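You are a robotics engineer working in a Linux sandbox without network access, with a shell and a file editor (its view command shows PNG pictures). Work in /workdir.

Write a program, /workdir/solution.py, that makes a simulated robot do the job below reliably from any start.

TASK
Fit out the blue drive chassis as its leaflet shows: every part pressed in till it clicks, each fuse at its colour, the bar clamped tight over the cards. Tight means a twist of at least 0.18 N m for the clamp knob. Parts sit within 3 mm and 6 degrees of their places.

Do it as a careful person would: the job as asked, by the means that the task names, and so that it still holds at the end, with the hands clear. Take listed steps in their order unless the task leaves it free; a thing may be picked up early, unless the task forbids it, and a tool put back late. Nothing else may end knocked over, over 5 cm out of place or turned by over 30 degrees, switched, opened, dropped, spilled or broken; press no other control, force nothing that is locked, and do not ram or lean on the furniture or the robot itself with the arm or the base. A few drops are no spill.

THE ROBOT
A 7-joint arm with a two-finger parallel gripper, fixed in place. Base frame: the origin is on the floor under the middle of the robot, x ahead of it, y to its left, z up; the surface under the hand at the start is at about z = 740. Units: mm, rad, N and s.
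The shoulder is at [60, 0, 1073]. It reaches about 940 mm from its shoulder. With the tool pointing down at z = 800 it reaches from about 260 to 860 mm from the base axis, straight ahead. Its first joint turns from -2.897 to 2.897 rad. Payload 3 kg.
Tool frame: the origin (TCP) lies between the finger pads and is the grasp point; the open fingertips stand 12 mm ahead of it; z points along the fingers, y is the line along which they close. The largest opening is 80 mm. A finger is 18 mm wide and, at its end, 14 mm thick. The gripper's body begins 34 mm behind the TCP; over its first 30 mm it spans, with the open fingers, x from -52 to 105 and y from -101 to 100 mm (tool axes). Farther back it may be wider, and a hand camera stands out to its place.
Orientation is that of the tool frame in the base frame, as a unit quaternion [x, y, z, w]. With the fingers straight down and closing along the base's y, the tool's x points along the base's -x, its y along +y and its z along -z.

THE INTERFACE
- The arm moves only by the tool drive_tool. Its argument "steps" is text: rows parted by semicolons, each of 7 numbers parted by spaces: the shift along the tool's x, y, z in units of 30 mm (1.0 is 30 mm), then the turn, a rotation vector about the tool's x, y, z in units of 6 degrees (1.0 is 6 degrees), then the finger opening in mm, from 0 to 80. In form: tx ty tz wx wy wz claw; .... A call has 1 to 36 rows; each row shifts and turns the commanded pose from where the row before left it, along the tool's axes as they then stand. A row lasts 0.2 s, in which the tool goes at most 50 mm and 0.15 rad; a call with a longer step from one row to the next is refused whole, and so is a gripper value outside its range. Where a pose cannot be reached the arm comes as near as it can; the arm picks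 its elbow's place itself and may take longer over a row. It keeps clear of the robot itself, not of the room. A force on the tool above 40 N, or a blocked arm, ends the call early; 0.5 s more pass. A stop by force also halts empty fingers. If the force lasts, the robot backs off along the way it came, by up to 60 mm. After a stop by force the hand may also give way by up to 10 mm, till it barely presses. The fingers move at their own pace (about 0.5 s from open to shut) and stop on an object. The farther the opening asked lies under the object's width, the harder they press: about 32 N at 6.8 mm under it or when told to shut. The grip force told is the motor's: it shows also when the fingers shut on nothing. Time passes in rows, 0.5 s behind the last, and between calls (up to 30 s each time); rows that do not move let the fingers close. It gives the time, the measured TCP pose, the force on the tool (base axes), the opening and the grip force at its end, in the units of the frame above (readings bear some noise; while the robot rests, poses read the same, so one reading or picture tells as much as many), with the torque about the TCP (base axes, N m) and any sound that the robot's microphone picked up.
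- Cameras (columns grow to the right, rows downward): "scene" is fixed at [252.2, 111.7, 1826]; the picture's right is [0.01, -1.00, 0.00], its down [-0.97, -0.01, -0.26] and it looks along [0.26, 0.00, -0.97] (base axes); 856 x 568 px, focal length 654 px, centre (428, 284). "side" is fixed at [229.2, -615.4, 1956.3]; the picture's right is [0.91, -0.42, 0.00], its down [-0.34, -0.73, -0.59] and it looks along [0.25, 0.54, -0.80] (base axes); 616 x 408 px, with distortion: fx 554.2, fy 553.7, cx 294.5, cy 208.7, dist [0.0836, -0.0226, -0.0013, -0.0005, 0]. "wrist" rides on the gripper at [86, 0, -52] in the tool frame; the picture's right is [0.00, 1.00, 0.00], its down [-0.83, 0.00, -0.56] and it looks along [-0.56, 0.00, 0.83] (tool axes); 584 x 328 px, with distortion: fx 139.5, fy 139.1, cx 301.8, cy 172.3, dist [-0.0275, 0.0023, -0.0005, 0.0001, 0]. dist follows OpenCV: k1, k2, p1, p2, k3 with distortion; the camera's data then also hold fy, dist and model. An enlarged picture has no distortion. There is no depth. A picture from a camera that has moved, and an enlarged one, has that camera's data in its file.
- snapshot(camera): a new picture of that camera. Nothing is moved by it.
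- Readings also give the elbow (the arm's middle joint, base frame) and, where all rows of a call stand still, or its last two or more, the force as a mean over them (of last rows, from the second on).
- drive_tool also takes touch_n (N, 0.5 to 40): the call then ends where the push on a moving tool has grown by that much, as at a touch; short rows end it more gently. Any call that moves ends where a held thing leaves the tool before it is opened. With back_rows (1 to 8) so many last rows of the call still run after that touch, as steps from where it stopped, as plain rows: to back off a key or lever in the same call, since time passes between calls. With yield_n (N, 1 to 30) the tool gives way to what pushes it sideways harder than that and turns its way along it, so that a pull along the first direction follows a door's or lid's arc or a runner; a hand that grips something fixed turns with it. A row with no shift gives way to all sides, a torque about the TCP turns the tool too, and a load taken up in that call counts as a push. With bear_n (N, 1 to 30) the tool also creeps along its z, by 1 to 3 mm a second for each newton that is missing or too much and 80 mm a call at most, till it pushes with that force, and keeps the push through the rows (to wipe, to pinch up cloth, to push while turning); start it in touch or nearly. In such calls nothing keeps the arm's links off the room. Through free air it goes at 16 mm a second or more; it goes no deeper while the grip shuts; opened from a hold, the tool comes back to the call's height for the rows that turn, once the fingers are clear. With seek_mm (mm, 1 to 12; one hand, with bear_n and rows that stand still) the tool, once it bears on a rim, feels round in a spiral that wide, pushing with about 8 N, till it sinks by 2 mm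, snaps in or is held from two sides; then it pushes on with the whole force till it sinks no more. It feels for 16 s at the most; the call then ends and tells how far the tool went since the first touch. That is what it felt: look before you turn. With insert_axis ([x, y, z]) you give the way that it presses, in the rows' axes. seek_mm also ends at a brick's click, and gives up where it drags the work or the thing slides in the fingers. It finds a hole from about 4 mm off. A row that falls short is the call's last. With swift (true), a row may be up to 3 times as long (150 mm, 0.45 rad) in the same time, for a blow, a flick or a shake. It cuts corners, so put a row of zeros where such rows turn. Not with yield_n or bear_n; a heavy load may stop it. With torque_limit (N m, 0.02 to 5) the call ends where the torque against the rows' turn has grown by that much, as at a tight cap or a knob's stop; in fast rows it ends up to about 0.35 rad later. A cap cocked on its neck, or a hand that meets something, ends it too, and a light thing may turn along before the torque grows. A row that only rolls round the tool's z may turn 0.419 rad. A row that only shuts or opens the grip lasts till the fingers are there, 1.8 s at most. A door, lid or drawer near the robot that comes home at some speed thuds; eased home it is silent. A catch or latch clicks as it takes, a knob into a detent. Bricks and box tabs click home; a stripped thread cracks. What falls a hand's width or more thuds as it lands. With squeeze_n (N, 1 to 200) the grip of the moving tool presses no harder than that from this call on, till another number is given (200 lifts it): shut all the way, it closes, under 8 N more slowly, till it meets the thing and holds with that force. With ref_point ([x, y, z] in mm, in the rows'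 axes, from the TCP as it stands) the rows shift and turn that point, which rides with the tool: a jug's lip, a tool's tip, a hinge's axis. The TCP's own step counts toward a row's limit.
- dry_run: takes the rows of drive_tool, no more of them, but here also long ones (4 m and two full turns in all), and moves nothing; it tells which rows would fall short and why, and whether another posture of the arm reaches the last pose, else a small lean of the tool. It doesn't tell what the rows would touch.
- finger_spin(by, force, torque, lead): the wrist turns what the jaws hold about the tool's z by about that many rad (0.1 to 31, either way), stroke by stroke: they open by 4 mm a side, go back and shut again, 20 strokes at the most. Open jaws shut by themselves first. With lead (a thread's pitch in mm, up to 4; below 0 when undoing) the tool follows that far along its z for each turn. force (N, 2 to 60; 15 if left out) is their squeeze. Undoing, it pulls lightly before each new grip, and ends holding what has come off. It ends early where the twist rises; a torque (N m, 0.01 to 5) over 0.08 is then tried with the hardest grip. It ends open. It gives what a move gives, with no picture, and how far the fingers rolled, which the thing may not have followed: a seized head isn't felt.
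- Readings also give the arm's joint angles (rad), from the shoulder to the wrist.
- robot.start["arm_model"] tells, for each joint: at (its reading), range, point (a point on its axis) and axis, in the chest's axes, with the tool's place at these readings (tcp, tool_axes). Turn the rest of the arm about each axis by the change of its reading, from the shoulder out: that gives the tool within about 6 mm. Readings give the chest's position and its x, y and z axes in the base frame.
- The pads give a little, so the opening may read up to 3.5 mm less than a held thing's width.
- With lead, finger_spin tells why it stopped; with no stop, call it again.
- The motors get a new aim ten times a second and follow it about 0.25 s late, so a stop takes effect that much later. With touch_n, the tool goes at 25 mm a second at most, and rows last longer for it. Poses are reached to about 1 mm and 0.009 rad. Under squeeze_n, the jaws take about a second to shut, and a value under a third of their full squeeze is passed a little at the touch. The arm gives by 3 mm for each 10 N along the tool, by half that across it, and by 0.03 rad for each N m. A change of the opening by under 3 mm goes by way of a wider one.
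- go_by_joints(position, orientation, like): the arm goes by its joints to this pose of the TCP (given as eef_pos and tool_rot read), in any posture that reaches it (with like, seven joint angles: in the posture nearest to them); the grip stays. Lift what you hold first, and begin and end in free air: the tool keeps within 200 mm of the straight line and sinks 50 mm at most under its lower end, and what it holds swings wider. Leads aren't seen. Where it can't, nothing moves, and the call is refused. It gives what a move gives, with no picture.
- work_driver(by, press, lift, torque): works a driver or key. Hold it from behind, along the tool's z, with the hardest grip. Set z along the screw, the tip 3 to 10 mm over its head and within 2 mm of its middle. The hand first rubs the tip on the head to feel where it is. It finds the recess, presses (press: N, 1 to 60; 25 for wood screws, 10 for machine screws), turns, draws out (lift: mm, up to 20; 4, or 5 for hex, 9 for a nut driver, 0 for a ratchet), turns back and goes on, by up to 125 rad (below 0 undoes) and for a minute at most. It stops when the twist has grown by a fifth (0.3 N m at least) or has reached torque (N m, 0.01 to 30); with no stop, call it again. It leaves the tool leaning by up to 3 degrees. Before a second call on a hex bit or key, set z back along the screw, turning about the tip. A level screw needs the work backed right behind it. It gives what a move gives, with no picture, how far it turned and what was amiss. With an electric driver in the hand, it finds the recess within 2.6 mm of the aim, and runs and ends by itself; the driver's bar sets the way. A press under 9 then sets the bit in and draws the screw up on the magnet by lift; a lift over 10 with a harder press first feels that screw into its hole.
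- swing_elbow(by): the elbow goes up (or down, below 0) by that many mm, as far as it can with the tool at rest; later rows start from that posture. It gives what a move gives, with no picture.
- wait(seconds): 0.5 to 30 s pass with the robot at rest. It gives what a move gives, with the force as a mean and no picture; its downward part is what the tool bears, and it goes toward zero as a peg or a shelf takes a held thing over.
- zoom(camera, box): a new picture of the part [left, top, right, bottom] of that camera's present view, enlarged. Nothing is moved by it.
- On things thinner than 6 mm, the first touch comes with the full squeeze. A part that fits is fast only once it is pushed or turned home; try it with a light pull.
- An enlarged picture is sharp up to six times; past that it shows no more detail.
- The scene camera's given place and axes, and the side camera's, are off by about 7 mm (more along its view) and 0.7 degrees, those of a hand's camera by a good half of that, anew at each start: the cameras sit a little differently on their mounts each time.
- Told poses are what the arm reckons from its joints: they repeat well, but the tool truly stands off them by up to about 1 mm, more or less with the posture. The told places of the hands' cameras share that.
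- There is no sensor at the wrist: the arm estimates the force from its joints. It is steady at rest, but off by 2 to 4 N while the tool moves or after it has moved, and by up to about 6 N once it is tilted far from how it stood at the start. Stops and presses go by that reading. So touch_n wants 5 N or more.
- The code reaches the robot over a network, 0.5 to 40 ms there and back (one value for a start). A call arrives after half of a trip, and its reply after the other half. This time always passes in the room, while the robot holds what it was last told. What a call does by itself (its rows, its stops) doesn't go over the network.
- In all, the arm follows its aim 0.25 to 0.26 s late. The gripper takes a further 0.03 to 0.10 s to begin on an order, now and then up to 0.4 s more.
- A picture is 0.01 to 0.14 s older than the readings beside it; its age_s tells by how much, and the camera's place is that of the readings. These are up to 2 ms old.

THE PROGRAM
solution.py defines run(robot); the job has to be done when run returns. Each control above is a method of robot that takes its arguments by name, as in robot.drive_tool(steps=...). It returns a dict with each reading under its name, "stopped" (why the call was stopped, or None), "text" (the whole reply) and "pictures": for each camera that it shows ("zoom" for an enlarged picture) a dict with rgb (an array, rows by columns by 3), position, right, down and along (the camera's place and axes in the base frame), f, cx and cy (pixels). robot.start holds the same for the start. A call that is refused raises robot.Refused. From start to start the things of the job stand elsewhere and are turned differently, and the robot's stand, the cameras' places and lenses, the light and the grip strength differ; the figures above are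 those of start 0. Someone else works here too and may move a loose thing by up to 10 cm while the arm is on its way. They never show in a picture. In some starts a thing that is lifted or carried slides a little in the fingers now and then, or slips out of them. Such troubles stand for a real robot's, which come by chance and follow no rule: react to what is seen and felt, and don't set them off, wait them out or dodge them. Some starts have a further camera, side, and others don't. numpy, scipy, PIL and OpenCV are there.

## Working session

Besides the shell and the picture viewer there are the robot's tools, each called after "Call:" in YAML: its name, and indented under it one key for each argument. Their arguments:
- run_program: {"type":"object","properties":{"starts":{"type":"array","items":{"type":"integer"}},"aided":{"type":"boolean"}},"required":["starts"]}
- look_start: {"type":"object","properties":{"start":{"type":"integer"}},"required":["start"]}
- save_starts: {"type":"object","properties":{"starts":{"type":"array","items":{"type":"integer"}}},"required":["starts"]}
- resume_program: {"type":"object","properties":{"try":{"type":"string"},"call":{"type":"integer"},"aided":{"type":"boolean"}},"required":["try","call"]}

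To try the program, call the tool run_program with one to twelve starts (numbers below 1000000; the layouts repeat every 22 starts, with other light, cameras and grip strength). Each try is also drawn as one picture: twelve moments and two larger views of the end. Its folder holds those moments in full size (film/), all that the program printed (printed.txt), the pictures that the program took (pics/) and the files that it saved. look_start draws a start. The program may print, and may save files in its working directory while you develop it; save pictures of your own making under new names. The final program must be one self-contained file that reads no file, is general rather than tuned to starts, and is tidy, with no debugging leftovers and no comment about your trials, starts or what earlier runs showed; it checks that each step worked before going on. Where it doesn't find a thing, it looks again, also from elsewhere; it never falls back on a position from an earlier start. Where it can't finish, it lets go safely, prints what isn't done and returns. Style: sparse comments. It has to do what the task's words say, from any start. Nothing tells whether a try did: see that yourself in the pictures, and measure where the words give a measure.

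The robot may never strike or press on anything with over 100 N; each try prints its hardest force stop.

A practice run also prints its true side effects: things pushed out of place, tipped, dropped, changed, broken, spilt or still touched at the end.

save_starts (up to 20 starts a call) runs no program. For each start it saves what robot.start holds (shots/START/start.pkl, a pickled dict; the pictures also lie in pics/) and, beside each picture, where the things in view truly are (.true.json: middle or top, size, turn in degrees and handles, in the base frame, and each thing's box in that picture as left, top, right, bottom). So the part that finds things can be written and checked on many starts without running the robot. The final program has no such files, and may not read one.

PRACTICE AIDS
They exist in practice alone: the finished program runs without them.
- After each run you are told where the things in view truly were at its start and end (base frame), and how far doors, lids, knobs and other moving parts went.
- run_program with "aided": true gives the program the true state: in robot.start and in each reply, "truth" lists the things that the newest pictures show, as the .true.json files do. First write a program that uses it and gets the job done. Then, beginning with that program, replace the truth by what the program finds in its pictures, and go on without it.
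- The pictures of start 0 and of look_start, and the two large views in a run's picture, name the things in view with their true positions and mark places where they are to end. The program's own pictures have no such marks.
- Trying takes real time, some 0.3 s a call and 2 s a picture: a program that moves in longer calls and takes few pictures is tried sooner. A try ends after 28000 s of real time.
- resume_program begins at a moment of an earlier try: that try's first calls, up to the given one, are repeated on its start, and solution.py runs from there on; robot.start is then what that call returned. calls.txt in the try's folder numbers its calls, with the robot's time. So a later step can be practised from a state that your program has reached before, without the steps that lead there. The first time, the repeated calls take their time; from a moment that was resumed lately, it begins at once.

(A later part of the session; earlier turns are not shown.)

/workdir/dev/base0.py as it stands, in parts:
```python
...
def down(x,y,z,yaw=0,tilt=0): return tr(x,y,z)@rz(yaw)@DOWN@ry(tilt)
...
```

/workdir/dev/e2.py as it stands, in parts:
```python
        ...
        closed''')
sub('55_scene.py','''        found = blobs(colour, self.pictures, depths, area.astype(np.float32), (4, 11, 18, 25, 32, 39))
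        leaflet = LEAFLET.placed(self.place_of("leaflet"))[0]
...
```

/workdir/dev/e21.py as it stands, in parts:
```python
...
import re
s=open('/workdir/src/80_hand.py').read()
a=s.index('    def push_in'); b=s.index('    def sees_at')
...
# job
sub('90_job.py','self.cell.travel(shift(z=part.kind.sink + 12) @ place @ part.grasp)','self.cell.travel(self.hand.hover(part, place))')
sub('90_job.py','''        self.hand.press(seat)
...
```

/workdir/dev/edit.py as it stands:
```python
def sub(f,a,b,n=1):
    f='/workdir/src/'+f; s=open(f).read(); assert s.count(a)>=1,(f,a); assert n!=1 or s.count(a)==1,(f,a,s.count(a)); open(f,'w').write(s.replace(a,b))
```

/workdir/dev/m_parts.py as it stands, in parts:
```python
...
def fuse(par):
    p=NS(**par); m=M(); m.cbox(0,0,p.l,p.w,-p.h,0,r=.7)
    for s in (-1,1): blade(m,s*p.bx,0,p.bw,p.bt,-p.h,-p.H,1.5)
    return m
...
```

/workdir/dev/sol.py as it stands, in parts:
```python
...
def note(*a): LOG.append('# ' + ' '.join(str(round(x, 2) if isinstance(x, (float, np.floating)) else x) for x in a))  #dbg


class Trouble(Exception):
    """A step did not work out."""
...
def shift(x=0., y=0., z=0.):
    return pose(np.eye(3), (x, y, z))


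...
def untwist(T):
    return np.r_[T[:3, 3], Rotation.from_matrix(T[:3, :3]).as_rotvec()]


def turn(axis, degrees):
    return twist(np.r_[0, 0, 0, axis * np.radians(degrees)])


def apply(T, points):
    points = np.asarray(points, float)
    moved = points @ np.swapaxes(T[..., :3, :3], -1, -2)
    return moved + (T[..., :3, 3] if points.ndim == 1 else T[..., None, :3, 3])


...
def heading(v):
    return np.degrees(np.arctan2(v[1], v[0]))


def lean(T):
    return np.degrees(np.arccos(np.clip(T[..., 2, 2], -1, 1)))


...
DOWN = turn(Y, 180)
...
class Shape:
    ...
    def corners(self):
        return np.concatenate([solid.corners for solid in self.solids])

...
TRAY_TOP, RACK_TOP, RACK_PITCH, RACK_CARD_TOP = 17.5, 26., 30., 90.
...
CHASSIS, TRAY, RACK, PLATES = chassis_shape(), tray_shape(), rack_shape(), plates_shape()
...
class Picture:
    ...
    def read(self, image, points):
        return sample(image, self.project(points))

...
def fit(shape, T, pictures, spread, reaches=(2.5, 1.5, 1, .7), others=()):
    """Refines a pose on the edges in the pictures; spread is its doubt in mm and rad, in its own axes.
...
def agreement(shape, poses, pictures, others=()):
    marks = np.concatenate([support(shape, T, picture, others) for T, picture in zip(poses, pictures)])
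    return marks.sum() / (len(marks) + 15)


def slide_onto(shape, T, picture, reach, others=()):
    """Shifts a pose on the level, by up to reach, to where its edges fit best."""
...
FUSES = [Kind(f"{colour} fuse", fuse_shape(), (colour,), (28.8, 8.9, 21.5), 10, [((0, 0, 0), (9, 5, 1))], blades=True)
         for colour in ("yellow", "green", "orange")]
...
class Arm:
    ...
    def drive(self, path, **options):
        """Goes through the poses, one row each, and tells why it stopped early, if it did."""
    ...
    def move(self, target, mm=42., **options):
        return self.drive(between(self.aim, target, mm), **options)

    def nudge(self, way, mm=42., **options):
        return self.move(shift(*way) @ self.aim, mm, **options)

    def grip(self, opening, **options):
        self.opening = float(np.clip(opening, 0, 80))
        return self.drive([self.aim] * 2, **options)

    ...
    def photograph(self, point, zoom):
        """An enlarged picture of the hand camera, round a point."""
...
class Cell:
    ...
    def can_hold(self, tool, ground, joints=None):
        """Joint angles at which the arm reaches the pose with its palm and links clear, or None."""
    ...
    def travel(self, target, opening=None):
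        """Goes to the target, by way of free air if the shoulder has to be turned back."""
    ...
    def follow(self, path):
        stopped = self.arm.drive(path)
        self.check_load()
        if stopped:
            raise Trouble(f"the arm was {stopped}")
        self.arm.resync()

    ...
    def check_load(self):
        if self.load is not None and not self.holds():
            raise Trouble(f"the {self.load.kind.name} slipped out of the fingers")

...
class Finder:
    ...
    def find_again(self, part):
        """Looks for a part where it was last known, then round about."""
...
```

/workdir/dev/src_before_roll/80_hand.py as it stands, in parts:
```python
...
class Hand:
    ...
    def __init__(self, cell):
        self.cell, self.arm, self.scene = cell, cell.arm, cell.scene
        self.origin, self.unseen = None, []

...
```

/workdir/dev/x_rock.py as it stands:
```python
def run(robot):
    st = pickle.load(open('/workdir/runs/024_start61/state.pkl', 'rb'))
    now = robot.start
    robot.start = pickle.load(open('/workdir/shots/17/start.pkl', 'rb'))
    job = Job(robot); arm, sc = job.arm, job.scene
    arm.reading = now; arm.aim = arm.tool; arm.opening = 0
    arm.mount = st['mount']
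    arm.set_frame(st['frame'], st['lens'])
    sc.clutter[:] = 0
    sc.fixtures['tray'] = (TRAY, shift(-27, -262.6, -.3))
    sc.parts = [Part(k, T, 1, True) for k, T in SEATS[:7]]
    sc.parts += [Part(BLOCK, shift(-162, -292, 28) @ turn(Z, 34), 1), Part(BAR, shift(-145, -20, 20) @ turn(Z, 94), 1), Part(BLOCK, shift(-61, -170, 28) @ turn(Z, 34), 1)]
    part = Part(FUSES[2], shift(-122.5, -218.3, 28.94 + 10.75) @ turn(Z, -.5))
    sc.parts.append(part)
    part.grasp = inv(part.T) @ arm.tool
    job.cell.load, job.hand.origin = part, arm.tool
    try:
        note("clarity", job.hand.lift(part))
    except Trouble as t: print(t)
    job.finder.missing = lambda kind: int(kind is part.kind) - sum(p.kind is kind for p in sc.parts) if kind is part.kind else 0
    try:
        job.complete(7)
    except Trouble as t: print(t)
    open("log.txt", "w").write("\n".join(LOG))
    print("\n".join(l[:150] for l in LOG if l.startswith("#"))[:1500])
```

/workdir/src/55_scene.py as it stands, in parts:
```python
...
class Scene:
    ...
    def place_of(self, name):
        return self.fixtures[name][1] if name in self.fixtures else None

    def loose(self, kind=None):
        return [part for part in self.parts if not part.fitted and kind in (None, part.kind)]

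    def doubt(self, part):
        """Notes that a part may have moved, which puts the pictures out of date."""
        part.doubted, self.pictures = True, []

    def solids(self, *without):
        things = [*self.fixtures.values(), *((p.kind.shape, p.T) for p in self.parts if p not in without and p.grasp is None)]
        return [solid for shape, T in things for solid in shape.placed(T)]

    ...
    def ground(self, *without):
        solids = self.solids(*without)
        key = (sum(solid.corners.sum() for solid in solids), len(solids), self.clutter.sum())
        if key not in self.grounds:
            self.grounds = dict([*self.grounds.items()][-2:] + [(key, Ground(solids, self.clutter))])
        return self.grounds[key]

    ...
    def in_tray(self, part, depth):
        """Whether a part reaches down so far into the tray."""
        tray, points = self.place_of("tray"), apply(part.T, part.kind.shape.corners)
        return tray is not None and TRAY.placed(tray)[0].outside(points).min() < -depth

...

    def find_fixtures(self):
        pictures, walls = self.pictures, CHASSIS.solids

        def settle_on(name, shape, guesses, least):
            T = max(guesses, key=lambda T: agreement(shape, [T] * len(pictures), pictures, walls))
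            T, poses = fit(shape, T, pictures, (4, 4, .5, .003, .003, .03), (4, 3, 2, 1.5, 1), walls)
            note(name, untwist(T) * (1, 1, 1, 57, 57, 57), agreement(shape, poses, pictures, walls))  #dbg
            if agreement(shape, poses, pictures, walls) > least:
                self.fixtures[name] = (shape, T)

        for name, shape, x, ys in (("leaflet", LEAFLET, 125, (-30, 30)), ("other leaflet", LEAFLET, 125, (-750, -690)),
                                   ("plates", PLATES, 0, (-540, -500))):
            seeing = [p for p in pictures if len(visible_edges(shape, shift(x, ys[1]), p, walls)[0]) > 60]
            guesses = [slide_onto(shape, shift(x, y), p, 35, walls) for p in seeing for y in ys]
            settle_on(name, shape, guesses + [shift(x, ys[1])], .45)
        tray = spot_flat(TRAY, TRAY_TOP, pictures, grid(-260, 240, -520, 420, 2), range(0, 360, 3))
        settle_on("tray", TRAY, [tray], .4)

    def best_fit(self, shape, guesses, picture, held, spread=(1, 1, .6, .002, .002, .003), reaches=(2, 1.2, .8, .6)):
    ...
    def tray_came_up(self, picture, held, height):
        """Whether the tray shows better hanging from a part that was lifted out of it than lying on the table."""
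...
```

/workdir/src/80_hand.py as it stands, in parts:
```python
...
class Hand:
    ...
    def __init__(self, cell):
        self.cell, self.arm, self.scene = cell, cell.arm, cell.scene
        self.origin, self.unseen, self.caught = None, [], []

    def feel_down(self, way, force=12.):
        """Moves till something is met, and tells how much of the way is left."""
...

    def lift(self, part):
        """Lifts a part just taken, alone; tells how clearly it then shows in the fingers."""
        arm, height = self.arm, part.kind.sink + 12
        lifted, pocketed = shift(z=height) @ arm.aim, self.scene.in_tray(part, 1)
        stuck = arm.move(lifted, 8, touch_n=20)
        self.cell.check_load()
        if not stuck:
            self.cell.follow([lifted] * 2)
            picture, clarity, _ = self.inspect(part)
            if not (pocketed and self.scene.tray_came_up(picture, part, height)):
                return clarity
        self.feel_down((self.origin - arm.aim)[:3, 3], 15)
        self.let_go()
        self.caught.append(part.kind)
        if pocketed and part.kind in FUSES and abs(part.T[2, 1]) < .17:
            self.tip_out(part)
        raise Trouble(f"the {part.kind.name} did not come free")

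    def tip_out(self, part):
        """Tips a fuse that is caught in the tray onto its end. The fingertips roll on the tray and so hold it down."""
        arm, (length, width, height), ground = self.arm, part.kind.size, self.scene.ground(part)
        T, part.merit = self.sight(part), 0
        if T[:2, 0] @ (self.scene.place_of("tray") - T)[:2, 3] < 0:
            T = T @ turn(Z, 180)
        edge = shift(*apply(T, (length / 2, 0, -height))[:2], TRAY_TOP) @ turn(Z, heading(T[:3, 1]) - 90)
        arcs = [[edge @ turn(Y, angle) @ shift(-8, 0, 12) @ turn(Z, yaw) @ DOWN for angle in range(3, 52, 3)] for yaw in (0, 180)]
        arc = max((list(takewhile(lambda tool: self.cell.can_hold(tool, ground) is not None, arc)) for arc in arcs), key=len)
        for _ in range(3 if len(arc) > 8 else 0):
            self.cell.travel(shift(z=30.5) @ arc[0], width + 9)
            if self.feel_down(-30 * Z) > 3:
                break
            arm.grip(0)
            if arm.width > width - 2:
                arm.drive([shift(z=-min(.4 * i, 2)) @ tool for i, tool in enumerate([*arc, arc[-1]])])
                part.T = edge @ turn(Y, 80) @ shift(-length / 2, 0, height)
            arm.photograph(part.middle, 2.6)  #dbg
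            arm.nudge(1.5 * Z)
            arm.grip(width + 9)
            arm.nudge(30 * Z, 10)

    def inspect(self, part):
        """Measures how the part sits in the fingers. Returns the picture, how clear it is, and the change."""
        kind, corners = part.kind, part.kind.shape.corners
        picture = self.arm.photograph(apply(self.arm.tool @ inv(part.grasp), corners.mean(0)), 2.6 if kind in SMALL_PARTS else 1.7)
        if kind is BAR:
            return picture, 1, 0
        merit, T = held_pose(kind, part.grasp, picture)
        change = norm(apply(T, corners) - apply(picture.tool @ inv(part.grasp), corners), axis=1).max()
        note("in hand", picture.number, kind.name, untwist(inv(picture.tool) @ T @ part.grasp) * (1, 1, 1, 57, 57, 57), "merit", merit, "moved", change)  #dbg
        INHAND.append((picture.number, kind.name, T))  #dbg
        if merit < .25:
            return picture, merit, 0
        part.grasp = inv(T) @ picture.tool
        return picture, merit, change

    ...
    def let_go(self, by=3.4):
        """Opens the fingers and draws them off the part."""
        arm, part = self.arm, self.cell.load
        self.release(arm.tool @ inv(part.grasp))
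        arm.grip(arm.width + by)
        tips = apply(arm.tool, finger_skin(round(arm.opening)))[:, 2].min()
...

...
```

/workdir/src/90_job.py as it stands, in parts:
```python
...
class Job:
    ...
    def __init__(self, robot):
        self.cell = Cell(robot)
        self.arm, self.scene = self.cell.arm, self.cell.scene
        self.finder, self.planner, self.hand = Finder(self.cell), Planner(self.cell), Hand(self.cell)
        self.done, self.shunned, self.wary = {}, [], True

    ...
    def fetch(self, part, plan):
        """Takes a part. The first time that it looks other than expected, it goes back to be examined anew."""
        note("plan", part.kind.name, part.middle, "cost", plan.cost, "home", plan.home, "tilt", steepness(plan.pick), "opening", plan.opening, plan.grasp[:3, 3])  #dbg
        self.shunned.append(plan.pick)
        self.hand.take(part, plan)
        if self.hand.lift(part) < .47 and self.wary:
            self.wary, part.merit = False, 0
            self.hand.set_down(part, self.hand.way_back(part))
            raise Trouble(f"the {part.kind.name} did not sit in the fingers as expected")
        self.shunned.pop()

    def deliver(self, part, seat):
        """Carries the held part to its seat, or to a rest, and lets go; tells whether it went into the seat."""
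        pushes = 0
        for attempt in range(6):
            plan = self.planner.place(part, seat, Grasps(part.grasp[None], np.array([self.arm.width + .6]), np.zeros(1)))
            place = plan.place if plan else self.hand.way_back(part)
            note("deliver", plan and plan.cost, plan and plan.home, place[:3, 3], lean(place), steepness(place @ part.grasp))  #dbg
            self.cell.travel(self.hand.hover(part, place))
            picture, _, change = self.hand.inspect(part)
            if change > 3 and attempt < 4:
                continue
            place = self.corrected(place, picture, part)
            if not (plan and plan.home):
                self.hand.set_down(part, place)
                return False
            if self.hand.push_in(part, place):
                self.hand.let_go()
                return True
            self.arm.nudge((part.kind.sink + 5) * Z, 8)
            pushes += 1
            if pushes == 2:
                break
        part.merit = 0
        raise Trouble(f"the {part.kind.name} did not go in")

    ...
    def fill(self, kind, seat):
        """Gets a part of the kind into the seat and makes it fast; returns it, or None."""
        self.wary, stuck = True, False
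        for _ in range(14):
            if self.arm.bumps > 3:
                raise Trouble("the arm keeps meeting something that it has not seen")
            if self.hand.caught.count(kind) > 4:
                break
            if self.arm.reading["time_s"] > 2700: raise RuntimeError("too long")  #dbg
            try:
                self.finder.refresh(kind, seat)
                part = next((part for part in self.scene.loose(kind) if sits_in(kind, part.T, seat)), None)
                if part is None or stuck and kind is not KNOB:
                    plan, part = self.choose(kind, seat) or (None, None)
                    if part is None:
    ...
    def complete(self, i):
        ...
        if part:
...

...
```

```bash
cd /workdir && python3 - <<'E'
import sys; sys.path.insert(0,'dev')
from edit import sub
p='src/80_hand.py'
s=open(p).read()
a=s.index('    def lift(self, part):'); b=s.index('    def inspect(self, part):')
s=s[:a]+'''    def lift(self, part):
        """Lifts a part just taken and tells how clearly it then shows in the fingers; None if it does not come free."""
        arm, height = self.arm, part.kind.sink + 12
        lifted, pocketed = shift(z=height) @ arm.aim, self.scene.in_tray(part, 1)
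        stuck = arm.move(lifted, 8, touch_n=20)
        self.cell.check_load()
        if not stuck:
            self.cell.follow([lifted] * 2)
            picture, clarity, _ = self.inspect(part)
            if not (pocketed and self.scene.tray_came_up(picture, part, height)):
                return clarity
        self.feel_down((self.origin - arm.aim)[:3, 3], 15)
        self.let_go()
        return None

    def tip_over(self, fuse):
        """Tips a fuse on the tray over its bottom edge. The fingertips roll on the tray and so hold that down."""
        arm, (length, width, height), ground, T = self.arm, fuse.kind.size, self.scene.ground(fuse), fuse.T
        if T[:2, 0] @ (self.scene.place_of("tray") - T)[:2, 3] < 0:
            T = T @ turn(Z, 180)
        edge = shift(*apply(T, (length / 2, 0, -height))[:2], TRAY_TOP - 3) @ turn(Z, heading(T[:3, 1]) - 90)
        arcs = [[edge @ turn(Y, angle) @ shift(-8, 0, 12) @ turn(Z, yaw) @ DOWN for angle in range(3, 52, 3)] for yaw in (0, 180)]
        arc = max((list(takewhile(lambda tool: self.cell.can_hold(shift(z=3) @ tool, ground) is not None, arc)) for arc in arcs), key=len)
        for _ in range(2 if len(arc) > 8 else 0):
            self.cell.travel(shift(z=34) @ arc[0], width + 9)
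            if self.feel_down(-30 * Z) > 3:
                break
            arm.grip(width + 1.5)
            arm.move(arc[0], .4)
            arm.grip(0)
            arm.drive([*arc, arc[-1]])
            arm.photograph(fuse.middle, 2.6)  #dbg
            arm.grip(width + 4)
            arm.nudge(35 * Z, 7)
            fuse.T = edge @ shift(z=3) @ turn(Y, max(lean(T) + 40, 70)) @ shift(-length / 2, 0, height)
        fuse.merit = 0
        self.scene.doubt(fuse)

'''+s[b:]
open(p,'w').write(s)
sub('80_hand.py','self.origin, self.unseen, self.caught = None, [], []','self.origin, self.unseen = None, []')
sub('90_job.py','self.done, self.shunned, self.wary = {}, [], True','self.done, self.shunned, self.caught, self.wary = {}, [], [], True')
sub('90_job.py','self.hand.caught.count','self.caught.count')
sub('90_job.py','''        if self.hand.lift(part) < .47 and self.wary:
''','''        clarity = self.hand.lift(part)
        if clarity is None:
            self.loosen(part)
            raise Trouble(f"the {part.kind.name} did not come free")
        if clarity < .47 and self.wary:
''')
sub('90_job.py','''    def deliver(self, part, seat):
''','''    def loosen(self, part):
        """Tips a fuse that has a blade caught in the tray till it lies free. Each try counts against the part."""
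        kind = part.kind
        self.caught.append(kind)
        while kind in FUSES:
            self.finder.find_again(part)
            self.scene.find_tray_again()
            part = next(iter(self.scene.loose(kind)), None)
            if part is None or lean(part.T) > 80 or abs(part.solids[0].corners[:, 2].min() - TRAY_TOP) > 4:
                return
            self.caught.append(kind)
            if self.caught.count(kind) > 5:
                return
            self.hand.tip_over(part)

    def deliver(self, part, seat):
''')
sub('90_job.py','self.caught.count(kind) > 4','self.caught.count(kind) > 5')
sub('55_scene.py','''    def find_fixtures(self):
        pictures, walls = self.pictures, CHASSIS.solids

        def settle_on(name, shape, guesses, least):
            T = max(guesses, key=lambda T: agreement(shape, [T] * len(pictures), pictures, walls))
            T, poses = fit(shape, T, pictures, (4, 4, .5, .003, .003, .03), (4, 3, 2, 1.5, 1), walls)
            note(name, untwist(T) * (1, 1, 1, 57, 57, 57), agreement(shape, poses, pictures, walls))  #dbg
            if agreement(shape, poses, pictures, walls) > least:
                self.fixtures[name] = (shape, T)

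''','''    def settle_on(self, name, shape, guesses, least):
        """Places a fixture near the best of the guesses, if the pictures bear that out."""
        pictures, walls = self.pictures, CHASSIS.solids
        T = max(guesses, key=lambda T: agreement(shape, [T] * len(pictures), pictures, walls))
        T, poses = fit(shape, T, pictures, (4, 4, .5, .003, .003, .03), (4, 3, 2, 1.5, 1), walls)
        note(name, untwist(T) * (1, 1, 1, 57, 57, 57), agreement(shape, poses, pictures, walls))  #dbg
        if agreement(shape, poses, pictures, walls) > least:
            self.fixtures[name] = (shape, T)

    def find_fixtures(self):
        pictures, walls = self.pictures, CHASSIS.solids
''')
sub('55_scene.py','            settle_on(name, shape, guesses + ','            self.settle_on(name, shape, guesses + ')
sub('55_scene.py','''        settle_on("tray", TRAY, [tray], .4)
''','''        self.settle_on("tray", TRAY, [tray], .4)

    def find_tray_again(self):
        if self.pictures and "tray" in self.fixtures:
            self.settle_on("tray", TRAY, [slide_onto(TRAY, self.place_of("tray"), p, 20, CHASSIS.solids) for p in self.pictures], .4)
''')
s=open('dev/x_rock.py').read()
s=s.replace('''    try:
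        note("clarity", job.hand.lift(part))
    except Trouble as t: print(t)
''','')
s=s.replace('''    try:
        job.complete(7)''','''    try:
        note("clarity", job.hand.lift(part))
        job.loosen(part)
        job.complete(7)''')
open('dev/x_rock.py','w').write(s)
E
./build.sh dev dev/x_rock.py; grep -n "def slide_onto" -A22 src/*.py | cut -c1-170
```

```text
2567 solution.py
src/30_vision.py:186:def slide_onto(shape, T, picture, reach, others=()):
src/30_vision.py-187-    """Shifts a pose on the level, by up to reach, to where its edges fit best."""
src/30_vision.py-188-    points, pixels, normals = visible_edges(shape, T, picture, others)
src/30_vision.py-189-    if len(points) < 3:
src/30_vision.py-190-        return T
src/30_vision.py-191-    points = apply(T, points)
src/30_vision.py-192-    scale = picture.scale(points.mean(0))
src/30_vision.py-193-    steps, strength = picture.edge_profiles(pixels, normals, round(1.5 * reach * scale))
src/30_vision.py-194-    strength = ndimage.gaussian_filter1d(np.minimum(strength, .8), max(.7 * scale, 1), axis=1)
src/30_vision.py-195-    rates = np.array([((picture.project(points + axis) - pixels) * normals).sum(1) for axis in (X, Y)])
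src/30_vision.py-196-    moves = grid(-reach, reach + .1, -reach, reach + .1, max(.5, reach / 15)).reshape(-1, 3)
src/30_vision.py-197-    index = np.clip(((moves[:, :2] @ rates - steps[0]) * 2).round().astype(int), 0, len(steps) - 1)
src/30_vision.py-198-    return shift(*moves[strength[np.arange(len(points)), index].sum(1).argmax()]) @ T
src/30_vision.py-199-
src/30_vision.py-200-
src/30_vision.py-201-def best_match(features, template, points, yaws):
src/30_vision.py-202-    """Slides a template, turned to each yaw, over features that were read at a grid of points."""
src/30_vision.py-203-    best, step = (-np.inf, None), points[1, 0, 0] - points[0, 0, 0]
src/30_vision.py-204-    for yaw in yaws:
src/30_vision.py-205-        patch = template(yaw, step).astype(np.float32)
src/30_vision.py-206-        half = len(patch) // 2
src/30_vision.py-207-        padded = cv2.copyMakeBorder(features, half, half, half, half, cv2.BORDER_CONSTANT)
src/30_vision.py-208-        _, score, _, (j, i) = cv2.minMaxLoc(cv2.matchTemplate(padded, patch, cv2.TM_CCORR))
```

Call:
resume_program:
  try: "024_start61"
  call: 360

```text
start 61: the program ran to its end; ended at 639 s after 87 calls; force stops 8, the hardest at 40 N; side effects: none; picture: runs/035_start61/film.png
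truly, at the start (base frame, mm): retaining bar middle [564.0, 55.0, 756.0], turned -86.0 degrees; main card middle [623.0, 345.0, 788.0], turned -88.0 degrees; axis card middle [620.0, 402.0, 788.0], turned -88.0 degrees; axis card middle [625.0, 282.0, 788.0], turned -88.0 degrees; axis card middle [622.0, 372.0, 788.0], turned -88.0 degrees; axis card middle [624.0, 312.0, 788.0], turned -88.0 degrees; yellow fuse middle [610.0, -190.0, 763.0], turned -90.0 degrees; green fuse middle [553.0, -317.0, 744.0], turned -155.0 degrees; orange fuse middle [586.0, -145.0, 764.0], turned 90.0 degrees; relay middle [426.0, -217.0, 758.0], turned -103.0 degrees; relay middle [843.0, -228.0, 754.0], turned -94.0 degrees; terminal block middle [648.0, -95.0, 754.0], turned -56.0 degrees; terminal block middle [807.0, -92.0, 754.0], turned -163.0 degrees; terminal block middle [547.0, -217.0, 754.0], turned 124.0 degrees; terminal block middle [479.0, 67.0, 754.0], turned -136.0 degrees; clamp knob middle [747.0, 300.0, 748.0], turned 79.0 degrees
truly, at the end (base frame, mm): retaining bar middle [564.0, 55.0, 756.0], turned -86.0 degrees; main card middle [750.0, 139.0, 798.0], turned -90.0 degrees; axis card middle [751.0, 41.0, 797.0], turned -90.0 degrees; axis card middle [750.0, 73.0, 797.0], turned -90.0 degrees; axis card middle [750.0, 8.0, 798.0], turned -90.0 degrees; axis card middle [750.0, 105.0, 798.0], turned -90.0 degrees; yellow fuse middle [653.0, 200.0, 770.0], turned 90.0 degrees; green fuse middle [653.0, 173.0, 770.0], turned 90.0 degrees; orange fuse middle [622.0, -141.0, 771.0], turned 89.0 degrees; relay middle [426.0, -217.0, 758.0], turned -103.0 degrees; relay middle [843.0, -228.0, 754.0], turned -94.0 degrees; terminal block middle [648.0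, -95.0, 754.0], turned -56.0 degrees; terminal block middle [807.0, -92.0, 754.0], turned -163.0 degrees; terminal block middle [547.0, -217.0, 754.0], turned 124.0 degrees; terminal block middle [479.0, 67.0, 754.0], turned -136.0 degrees; clamp knob middle [747.0, 300.0, 748.0], turned 79.0 degrees
the arm keeps meeting something that it has not seen
# in hand 0 orange fuse [ 0.01 -0.07  0.02 -0.14 -0.58  0.01] merit 0.74 moved 0.32
# tray 0.68 0.19
# clarity None
# examine [-123.04 -217.98   29.81] [('orange fuse', np.float64(0.94), np.float64(0.38))] [1, 3, 2]
# found orange fuse [-123.02 -217.67   29.09] up [ 0.01 -0.    1.  ] yaw -0.2 merit 0.94
# tray [ -27.42 -262.74   -0.19    0.01   -0.05   -0.33] 0.83
# examine [-103.37 -217.78   34.71] [('orange fuse', np.float64(0.87), np.float64(0.18))] [6, 8, 7]
# found orange fuse [-103.24 -217.13   34.69] up [0.64 0.   0.77] yaw 179.35 merit 0.87
# tray [ -20.52 -262.98   -0.15    0.09   -0.03   -0.79] 0.82
# examine [ -91.02 -217.28   33.59] [('orange fuse', np.float64(0.8), np.float64(0.22))] [11, 13, 12]
# found orange fuse [ -93.14 -217.05   35.13] up [0.88 0.   0.47] yaw 179.12 merit 0.8
# tray [ -18.17 -262.92   -0.13    0.1    -0.04   -0.99] 0.83
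# examine [ -82.35 -217.22   29.39] [('orange fuse', np.float64(0.78), np.float64(0.17))] [16, 18, 17]
# found orange fuse [ -82.41 -216.52   31.68] up [ 1.   -0.   -0.01] yaw -29.07 merit 0.78
# tray [ -17.58 -262.67   -0.2     0.13   -0.02   -1.01] 0.83
```

```bash
cd /workdir && sed 's/q \[[^]]*\]//' runs/035_start61/log.txt | cut -c1-200 | head -110
```

```text
514.5 [-122.47 -217.6    57.94] tilt [ 0.44 -4.79] yaw -0.4 err [-0.23  1.   -0.6 ] F [-0.8, 2.0, -4.5] Tz -0.22 w 8.2 38.2  
515.4 [-122.76 -217.7    57.84] tilt [ 0.21 -5.36] yaw -0.4 err [-0.53  0.9  -0.7 ] F [-1.0, 0.8, -4.2] Tz -0.21 w 8.2 38.0  
# in hand 0 orange fuse [ 0.01 -0.07  0.02 -0.14 -0.58  0.01] merit 0.74 moved 0.32
# tray 0.68 0.19
517.9 [-122.93 -218.2    37.44] tilt [-0.02 -5.82] yaw -0.4 err [-0.7  0.4  0.9] F [-0.8, 2.3, -1.3] Tz -0.17 w 8.2 37.9  
518.8 [-122.43 -219.     36.64] tilt [-0.13 -5.24] yaw -0.4 err [-0.2 -0.4  0.1] F [-0.1, 1.4, 0.3] Tz -0.15 w 11.3 0.0  
520.4 [-123.27 -218.6    61.74] tilt [-0.13 -5.24] yaw -0.4 err [-1.04 -0.04  0.15] F [-0.4, 1.4, -1.1] Tz -0.2 w 11.3 0.0  
# clarity None
522.4 [ -29.39 -218.88  206.48] tilt [0.   0.14] yaw -0.5 err [-0.34 -0.   -0.09] F [0.0, 0.1, -0.5] Tz -0.21 w 80.0 0.0  
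524.1 [-143.78 -280.19  170.41] tilt [0.   0.03] yaw -0.4 err [-0.03  0.82  0.19] F [0.1, 1.2, -0.8] Tz -0.11 w 80.0 0.2  
526.1 [-109.78 -154.42  170.47] tilt [-0.3   0.11] yaw -30.1 err [0.57 0.17 0.25] F [0.3, 0.6, 1.1] Tz -0.1 w 80.0 0.1  
# examine [-123.04 -217.98   29.81] [('orange fuse', np.float64(0.94), np.float64(0.38))] [1, 3, 2]
# found orange fuse [-123.02 -217.67   29.09] up [ 0.01 -0.    1.  ] yaw -0.2 merit 0.94
# tray [ -27.42 -262.74   -0.19    0.01   -0.05   -0.33] 0.83
529.7 [-115.67 -218.11   61.15] tilt [-0.21  2.78] yaw -0.5 err [ 0.23 -0.37  0.25] F [-0.6, 1.2, -0.2] Tz -0.11 w 17.9 0.0  
531.6 [-115.42 -217.51   30.45] tilt [-0.21  2.78] yaw -0.5 err [ 0.4   0.36 -0.54] F [0.3, 1.3, 0.4] Tz -0.07 w 17.9 0.1  
532.7 [-115.42 -217.51   30.45] tilt [-0.21  2.78] yaw -0.5 err [ 0.4   0.36 -0.54] F [-0.3, 1.5, 0.2] Tz -0.1 w 10.9 0.1  
535.6 [-116.32 -218.4    28.65] tilt [-0.21  2.78] yaw -0.5 err [-0.42 -0.67  1.75] F [0.2, 1.9, 0.1] Tz -0.06 w 10.9 0.1  stops so far: 1, the hardest at 40 N stopped in row 11: the force on the tool
536.7 [-116.52 -218.3    28.85] tilt [-0.1   2.89] yaw -0.4 err [-0.2  0.1  0.2] F [-2.3, 2.8, 2.4] Tz -0.11 w 8.6 38.4  stops so far: 1, the hardest at 40 N
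540.6 [-104.93 -218.11   31.27] tilt [ 0.28 47.56] yaw -0.0 err [ 0.05 -0.34  2.8 ] F [-3.1, 1.8, 4.0] Tz 0.18 w 8.6 37.2  stops so far: 1, the hardest at 40 N
542.6 [-105.03 -218.11   31.57] tilt [ 0.51 47.3 ] yaw -0.0 err [-0.05 -0.34  3.1 ] F [0.9, 1.2, -0.7] Tz 0.11 w 12.5 0.1  stops so far: 1, the hardest at 40 N
544.3 [-104.67 -217.92   63.57] tilt [ 0.22 47.82] yaw 0.1 err [ 0.31 -0.14  0.1 ] F [0.1, 0.7, -0.6] Tz -0.09 w 12.5 0.1  stops so far: 1, the hardest at 40 N
545.1 [-105.5  -217.92   80.37] tilt [ 0.34 47.92] yaw 0.1 err [-0.52 -0.14 -0.53] F [0.3, 0.1, -0.2] Tz -0.07 w 12.5 0.0  stops so far: 1, the hardest at 40 N
547.6 [-115.97 -217.91   60.65] tilt [0.02 2.89] yaw -0.5 err [-0.06 -0.17 -0.25] F [-1.5, 1.1, -0.6] Tz -0.16 w 17.6 0.0  stops so far: 1, the hardest at 40 N
549.5 [-115.82 -217.91   30.95] tilt [0.02 2.89] yaw -0.5 err [ 0.1  -0.11  0.14] F [0.2, 0.7, -0.5] Tz -0.05 w 17.6 0.0  stops so far: 1, the hardest at 40 N
550.6 [-115.82 -217.91   30.95] tilt [0.02 2.89] yaw -0.5 err [ 0.1  -0.11  0.14] F [-0.3, 0.1, -0.2] Tz -0.04 w 10.5 0.0  stops so far: 1, the hardest at 40 N
553.5 [-116.82 -217.7    28.65] tilt [0.02 2.89] yaw -0.5 err [-0.92  0.03  1.75] F [-1.1, 0.8, -0.7] Tz 0.0 w 10.5 0.1  stops so far: 2, the hardest at 40 N stopped in row 10: the force on the tool p
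554.1 [-116.42 -217.8    28.55] tilt [0.02 2.89] yaw -0.5 err [ 0.4 -0.1 -0.1] F [-0.5, 1.4, -0.6] Tz -0.17 w 10.5 0.0  stops so far: 3, the hardest at 40 N stopped in row 1: the force on the tool pas
558.0 [-106.13 -218.21   31.77] tilt [ 0.08 47.56] yaw -0.4 err [-1.15 -0.43  3.29] F [-2.0, 1.2, 9.6] Tz 0.05 w 8.6 38.9  stops so far: 3, the hardest at 40 N
559.5 [-106.23 -218.21   31.87] tilt [ 0.08 47.3 ] yaw -0.4 err [-1.25 -0.43  3.39] F [1.0, 1.1, -0.2] Tz 0.07 w 12.5 0.0  stops so far: 3, the hardest at 40 N
561.2 [-105.27 -217.82   63.47] tilt [ 0.38 47.81] yaw -0.3 err [-0.29 -0.04 -0.01] F [0.9, 1.5, -1.2] Tz 0.04 w 12.5 0.1  stops so far: 3, the hardest at 40 N
563.5 [  -9.9  -218.1   211.31] tilt [-0.23 -0.2 ] yaw 0.2 err [-0.52  0.58 -0.16] F [-1.2, 0.6, -0.1] Tz -0.09 w 79.6 0.0  stops so far: 3, the hardest at 40 N
565.3 [-124.19 -156.51  175.64] tilt [0.12 0.03] yaw 0.3 err [-0.11  0.04  0.52] F [0.9, 1.7, 1.5] Tz -0.19 w 79.6 0.0  stops so far: 3, the hardest at 40 N
567.3 [ -89.19 -282.83  175.39] tilt [ 0.11 -0.06] yaw 30.2 err [ 0.6  -0.1   0.27] F [0.1, 2.5, -0.2] Tz -0.29 w 79.6 0.0  stops so far: 3, the hardest at 40 N
# examine [-103.37 -217.78   34.71] [('orange fuse', np.float64(0.87), np.float64(0.18))] [6, 8, 7]
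# found orange fuse [-103.24 -217.13   34.69] up [0.64 0.   0.77] yaw 179.35 merit 0.87
# tray [ -20.52 -262.98   -0.15    0.09   -0.03   -0.79] 0.82
570.7 [-106.37 -217.01   60.87] tilt [0.02 3.01] yaw -0.6 err [ 0.03  0.09 -0.03] F [-0.3, 2.2, 0.1] Tz -0.31 w 17.6 0.1  stops so far: 3, the hardest at 40 N
572.6 [-106.52 -216.71   30.67] tilt [0.02 2.89] yaw -0.6 err [-0.14  0.36 -0.22] F [0.4, 0.7, -0.6] Tz -0.14 w 17.6 0.1  stops so far: 3, the hardest at 40 N
573.7 [-106.62 -217.01   30.77] tilt [0.02 3.01] yaw -0.6 err [-0.24  0.06 -0.12] F [0.7, 0.7, -0.7] Tz -0.16 w 10.5 0.1  stops so far: 3, the hardest at 40 N
576.2 [-107.12 -217.31   28.47] tilt [0.02 2.78] yaw -0.6 err [-0.72 -0.2   1.56] F [-9.6, 1.0, 24.7] Tz -0.03 w 10.5 0.1  stops so far: 3, the hardest at 40 N
577.4 [-107.52 -217.61   28.47] tilt [0.02 2.78] yaw -0.6 err [-1.12 -0.5   1.56] F [-2.4, 0.9, 3.0] Tz -0.02 w 8.6 38.0  stops so far: 3, the hardest at 40 N
577.9 [-107.92 -217.51   28.77] tilt [0.02 2.89] yaw -0.6 err [-12.45  -0.28   0.29] F [-0.2, 0.9, -1.3] Tz -0.05 w 8.6 38.5  stops so far: 4, the hardest at 40 N stopped in row 1: the force on the to
579.0 [-106.92 -217.21   28.87] tilt [0.02 2.89] yaw -0.6 err [1.  0.3 0.1] F [-0.1, 1.5, 0.3] Tz -0.01 w 12.5 0.0  stops so far: 4, the hardest at 40 N
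580.7 [-107.07 -217.91   63.27] tilt [0.02 2.89] yaw -0.7 err [ 0.85 -0.4  -0.5 ] F [-1.1, 0.7, 0.4] Tz -0.31 w 12.5 0.0  stops so far: 4, the hardest at 40 N
581.5 [-107.1  -217.61   80.07] tilt [0.02 2.89] yaw -0.6 err [ 0.82 -0.1  -0.84] F [0.0, 1.7, 0.3] Tz -0.24 w 12.5 0.1  stops so far: 4, the hardest at 40 N
583.0 [-105.87 -217.61   61.07] tilt [0.02 2.89] yaw -0.6 err [ 0.53 -0.51  0.17] F [-1.0, 1.1, -0.8] Tz -0.09 w 17.6 0.1  stops so far: 4, the hardest at 40 N
584.9 [-105.72 -217.21   30.77] tilt [0.02 2.89] yaw -0.6 err [ 0.49  0.07 -0.19] F [-0.1, 1.5, -0.3] Tz -0.14 w 17.6 0.0  stops so far: 4, the hardest at 40 N
586.0 [-106.32 -216.91   30.77] tilt [0.02 2.89] yaw -0.6 err [-0.11  0.37 -0.19] F [0.2, 0.9, 0.8] Tz -0.14 w 10.5 0.0  stops so far: 4, the hardest at 40 N
588.8 [-106.42 -217.21   28.97] tilt [0.02 2.89] yaw -0.6 err [-0.02 -0.1   2.07] F [-0.1, 1.6, 1.0] Tz -0.16 w 10.5 0.0  stops so far: 5, the hardest at 40 N stopped in row 11: the force on the tool 
589.9 [-106.52 -217.61   28.97] tilt [0.02 3.01] yaw -0.6 err [-0.1 -0.4 -0. ] F [-4.3, -0.8, 5.1] Tz -0.23 w 8.6 37.7  stops so far: 5, the hardest at 40 N
593.8 [ -95.33 -217.82   31.38] tilt [ 0.58 47.2 ] yaw -0.8 err [ 0.15 -0.59  2.91] F [-3.3, 1.8, 5.7] Tz -0.12 w 8.6 38.0  stops so far: 5, the hardest at 40 N
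595.6 [ -95.43 -217.82   31.58] tilt [ 0.63 46.94] yaw -0.9 err [ 0.05 -0.59  3.11] F [-0.5, 1.3, 0.9] Tz -0.1 w 12.5 0.0  stops so far: 5, the hardest at 40 N
597.3 [ -95.87 -217.42   62.98] tilt [ 0.69 47.7 ] yaw -1.0 err [-0.4  -0.2  -0.49] F [2.2, 1.2, -1.2] Tz -0.04 w 12.5 0.0  stops so far: 5, the hardest at 40 N
599.6 [   2.61 -218.91  210.63] tilt [ 0.  -0.2] yaw 0.2 err [-0.36 -0.73  0.28] F [-0.3, 1.3, -0.5] Tz -0.34 w 79.6 0.1  stops so far: 5, the hardest at 40 N
601.4 [-111.89 -280.12  173.96] tilt [ 0.  -0.2] yaw 0.2 err [-0.15  0.19 -0.04] F [1.3, 1.9, 0.3] Tz -0.36 w 79.6 0.0  stops so far: 5, the hardest at 40 N
603.4 [ -77.69 -154.04  173.01] tilt [ 0.22 -0.15] yaw -30.0 err [ 0.66 -0.16 -0.98] F [-0.2, 1.9, 0.8] Tz -0.1 w 79.6 0.1  stops so far: 5, the hardest at 40 N
# examine [ -91.02 -217.28   33.59] [('orange fuse', np.float64(0.8), np.float64(0.22))] [11, 13, 12]
# found orange fuse [ -93.14 -217.05   35.13] up [0.88 0.   0.47] yaw 179.12 merit 0.8
# tray [ -18.17 -262.92   -0.13    0.1    -0.04   -0.99] 0.83
606.9 [-102.77 -217.12   60.97] tilt [0.14 2.89] yaw -1.0 err [ 0.41 -0.22  0.07] F [1.2, 2.2, -0.7] Tz -0.11 w 18.3 0.1  stops so far: 5, the hardest at 40 N
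608.8 [-102.92 -216.92   30.97] tilt [0.15 2.89] yaw -1.1 err [0.11 0.06 0.05] F [0.5, 2.4, 1.3] Tz -0.07 w 18.3 0.1  stops so far: 5, the hardest at 40 N
609.7 [-102.92 -216.82   30.97] tilt [0.15 2.89] yaw -1.1 err [0.11 0.16 0.05] F [0.1, 2.6, 0.7] Tz -0.07 w 10.5 0.1  stops so far: 5, the hardest at 40 N
612.4 [-103.12 -217.22   28.67] tilt [0.03 2.78] yaw -1.1 err [ 0.06 -0.32  1.77] F [0.7, 1.6, 2.7] Tz -0.11 w 10.5 0.1  stops so far: 5, the hardest at 40 N
613.0 [-103.52 -217.31   28.87] tilt [0.03 2.78] yaw -1.1 err [-0.34 -0.42  1.97] F [2.4, 0.3, -0.4] Tz -0.16 w 8.6 37.9  stops so far: 6, the hardest at 40 N stopped in row 1: the force on the tool p
613.8 [-104.02 -217.11   28.87] tilt [0.03 2.66] yaw -1.2 err [-11.77  -0.05   0.4 ] F [-2.5, 1.3, 3.8] Tz -0.06 w 8.6 37.9  stops so far: 7, the hardest at 40 N stopped in row 2: the force on the too
615.1 [-104.02 -217.11   28.87] tilt [-0.08  2.66] yaw -1.2 err [0. 0. 0.] F [-0.2, 0.1, -0.8] Tz -0.03 w 12.5 0.2  stops so far: 7, the hardest at 40 N
616.8 [-104.07 -217.22   63.37] tilt [-0.08  2.66] yaw -1.2 err [-0.05 -0.1  -0.5 ] F [0.3, 1.2, -0.2] Tz -0.2 w 12.5 0.0  stops so far: 7, the hardest at 40 N
617.6 [-103.7  -217.22   80.97] tilt [-0.08  2.66] yaw -1.2 err [ 0.32 -0.1   0.07] F [0.4, 0.9, -0.2] Tz -0.24 w 12.5 0.1  stops so far: 7, the hardest at 40 N
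619.1 [-102.97 -216.72   60.07] tilt [-0.09  3.12] yaw -0.6 err [ 0.21  0.18 -0.83] F [0.8, 2.0, 0.5] Tz -0.15 w 17.6 0.0  stops so far: 7, the hardest at 40 N
621.0 [-103.32 -216.71   30.27] tilt [-0.09  3.12] yaw -0.6 err [-0.22  0.12 -0.34] F [-0.1, 0.8, 1.2] Tz -0.17 w 17.6 0.0  stops so far: 7, the hardest at 40 N
621.9 [-103.32 -216.81   30.17] tilt [-0.09  3.12] yaw -0.6 err [-0.22  0.02 -0.44] F [0.4, 0.6, 0.7] Tz -0.2 w 10.5 0.0  stops so far: 7, the hardest at 40 N
624.1 [-103.12 -216.92   28.97] tilt [0.02 3.01] yaw -0.6 err [ 0.06 -0.02  2.07] F [0.0, 0.4, 0.0] Tz -0.28 w 10.5 0.0  stops so far: 8, the hardest at 40 N stopped in row 9: the force on the tool pa
625.2 [-103.12 -217.12   29.27] tilt [-0.09  3.12] yaw -0.6 err [-0.  -0.2  0.3] F [-0.2, 1.0, 0.8] Tz -0.31 w 8.6 38.1  stops so far: 8, the hardest at 40 N
629.1 [ -90.83 -217.23   33.59] tilt [ 0.52 47.45] yaw -0.9 err [ 1.43 -0.16  5.12] F [-2.0, 2.4, 14.5] Tz -0.05 w 8.6 38.1  stops so far: 8, the hardest at 40 N
630.7 [ -90.83 -217.13   33.59] tilt [ 0.52 47.45] yaw -0.9 err [ 1.43 -0.06  5.12] F [1.2, 1.2, -0.4] Tz -0.01 w 12.5 0.1  stops so far: 8, the hardest at 40 N
632.4 [ -92.77 -216.93   63.09] tilt [ 0.53 47.96] yaw -0.9 err [-0.52  0.14 -0.39] F [-0.1, 0.9, -0.6] Tz -0.07 w 12.5 0.1  stops so far: 8, the hardest at 40 N
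634.8 [  11.21 -217.92  205.54] tilt [-0.34  0.14] yaw -0.3 err [-0.43  0.2  -0.61] F [-0.9, 0.8, 0.0] Tz -0.18 w 80.0 0.1  stops so far: 8, the hardest at 40 N
636.5 [-103.08 -155.92  169.78] tilt [-0.34  0.14] yaw -0.2 err [-0.02  0.06 -0.03] F [0.2, 0.7, -0.3] Tz -0.11 w 80.0 0.0  stops so far: 8, the hardest at 40 N
638.5 [ -68.88 -282.45  169.82] tilt [-0.19 -0.26] yaw 30.2 err [-0.11 -0.29  0.02] F [-0.4, 1.3, -1.7] Tz -0.21 w 80.0 0.1  stops so far: 8, the hardest at 40 N
# examine [ -82.35 -217.22   29.39] [('orange fuse', np.float64(0.78), np.float64(0.17))] [16, 18, 17]
# found orange fuse [ -82.41 -216.52   31.68] up [ 1.   -0.   -0.01] yaw -29.07 merit 0.78
# tray [ -17.58 -262.67   -0.2     0.13   -0.02   -1.01] 0.83
```

```bash
cd /workdir && python3 - <<'E'
import sys; sys.path.insert(0,'dev')
from edit import sub
sub('80_hand.py','for angle in range(3, 52, 3)]','for angle in range(12, 52, 3)]')
sub('80_hand.py','len(arc) > 8','len(arc) > 6')
sub('80_hand.py','''            arm.grip(width + 1.5)
            arm.move(arc[0], .4)
''','''            arm.move(arc[0], 1)
''')
sub('80_hand.py','self.cell.travel(shift(z=34) @ arc[0], width + 9)','self.cell.travel(shift(z=35) @ arc[0], width + 6)')
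sub('80_hand.py','arm.grip(width + 4)','arm.grip(width + 6)')
sub('80_hand.py','TRAY_TOP - 3)','TRAY_TOP - 4)')
sub('80_hand.py','shift(z=3) @ tool, ground','shift(z=4) @ tool, ground')
sub('80_hand.py','edge @ shift(z=3) @','edge @ shift(z=4) @')
E
./build.sh dev dev/x_rock.py
```

```text
2566 solution.py
```

Call:
resume_program:
  try: "024_start61"
  call: 360

```text
start 61: the program ran to its end; ended at 695 s after 132 calls; force stops 0; side effects: none; picture: runs/036_start61/film.png
truly, at the start (base frame, mm): retaining bar middle [564.0, 55.0, 756.0], turned -86.0 degrees; main card middle [623.0, 345.0, 788.0], turned -88.0 degrees; axis card middle [620.0, 402.0, 788.0], turned -88.0 degrees; axis card middle [625.0, 282.0, 788.0], turned -88.0 degrees; axis card middle [622.0, 372.0, 788.0], turned -88.0 degrees; axis card middle [624.0, 312.0, 788.0], turned -88.0 degrees; yellow fuse middle [610.0, -190.0, 763.0], turned -90.0 degrees; green fuse middle [553.0, -317.0, 744.0], turned -155.0 degrees; orange fuse middle [586.0, -145.0, 764.0], turned 90.0 degrees; relay middle [426.0, -217.0, 758.0], turned -103.0 degrees; relay middle [843.0, -228.0, 754.0], turned -94.0 degrees; terminal block middle [648.0, -95.0, 754.0], turned -56.0 degrees; terminal block middle [807.0, -92.0, 754.0], turned -163.0 degrees; terminal block middle [547.0, -217.0, 754.0], turned 124.0 degrees; terminal block middle [479.0, 67.0, 754.0], turned -136.0 degrees; clamp knob middle [747.0, 300.0, 748.0], turned 79.0 degrees
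truly, at the end (base frame, mm): retaining bar middle [564.0, 55.0, 756.0], turned -86.0 degrees; main card middle [750.0, 139.0, 798.0], turned -90.0 degrees; axis card middle [751.0, 41.0, 797.0], turned -90.0 degrees; axis card middle [750.0, 73.0, 797.0], turned -90.0 degrees; axis card middle [750.0, 8.0, 798.0], turned -90.0 degrees; axis card middle [750.0, 105.0, 798.0], turned -90.0 degrees; yellow fuse middle [653.0, 200.0, 770.0], turned 90.0 degrees; green fuse middle [653.0, 173.0, 770.0], turned 90.0 degrees; orange fuse middle [652.0, 146.0, 769.0], turned -90.0 degrees; relay middle [426.0, -217.0, 758.0], turned -103.0 degrees; relay middle [843.0, -228.0, 754.0], turned -94.0 degrees; terminal block middle [648.0, -95.0, 754.0], turned -56.0 degrees; terminal block middle [807.0, -92.0, 754.0], turned -163.0 degrees; terminal block middle [547.0, -217.0, 754.0], turned 124.0 degrees; terminal block middle [479.0, 67.0, 754.0], turned -136.0 degrees; clamp knob middle [747.0, 300.0, 748.0], turned 79.0 degrees
At 615 s the orange fuse did not sit in the fingers as expected.
# in hand 0 orange fuse [ 0.01 -0.07 -0.04 -0.13 -0.77  0.  ] merit 0.74 moved 0.41
# tray 0.68 0.2
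# clarity None
# examine [-122.14 -218.41   29.67] [('orange fuse', np.float64(0.95), np.float64(0.39))] [1, 2, 3]
# found orange fuse [-122.07 -217.94   29.45] up [0.   0.01 1.  ] yaw -0.72 merit 0.95
# tray [ -26.5  -263.19   -0.21    0.07   -0.02   -0.37] 0.83
# examine [-102.46 -218.08   34.71] [('orange fuse', np.float64(0.89), np.float64(0.24))] [6, 8, 7]
# found orange fuse [-109.87 -217.48   34.04] up [0.6 0.  0.8] yaw 178.85 merit 0.89
# tray [ -26.44 -263.55   -0.18    0.08   -0.04   -1.01] 0.82
# examine [ -97.6  -217.76   33.99] [('orange fuse', np.float64(0.74), np.float64(0.16))] [11, 13, 12]
# found orange fuse [ -89.28 -217.37   31.75] up [ 1. -0.  0.] yaw -178.69 merit 0.74
# tray [ -24.19 -263.44   -0.12    0.09   -0.06   -1.  ] 0.83
# plan orange fuse [ -89.28 -217.37   31.75] cost 17.51 home True tilt 54.79 opening 20.9 [ 12.21   0.   -10.75]
# sight 14 orange fuse [-0.    0.51  0.6  -0.37 -0.04  0.07] 56 0.87
# in hand 15 orange fuse [-1.66  0.01 -1.26 -0.01  5.63  0.02] merit 0.45 moved 2.76
# TROUBLE the orange fuse did not sit in the fingers as expected
# examine [ -87.92 -218.84   31.66] [('orange fuse', np.float64(0.73), np.float64(0.17))] [16, 17, 18]
# found orange fuse [ -89.3  -217.98   31.72] up [ 1. -0. -0.] yaw -39.72 merit 0.73
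# plan orange fuse [ -89.3  -217.98   31.72] cost 16.16 home False tilt 50.11 opening 20.9 [ 6.18  0.   -0.27]
# sight
```

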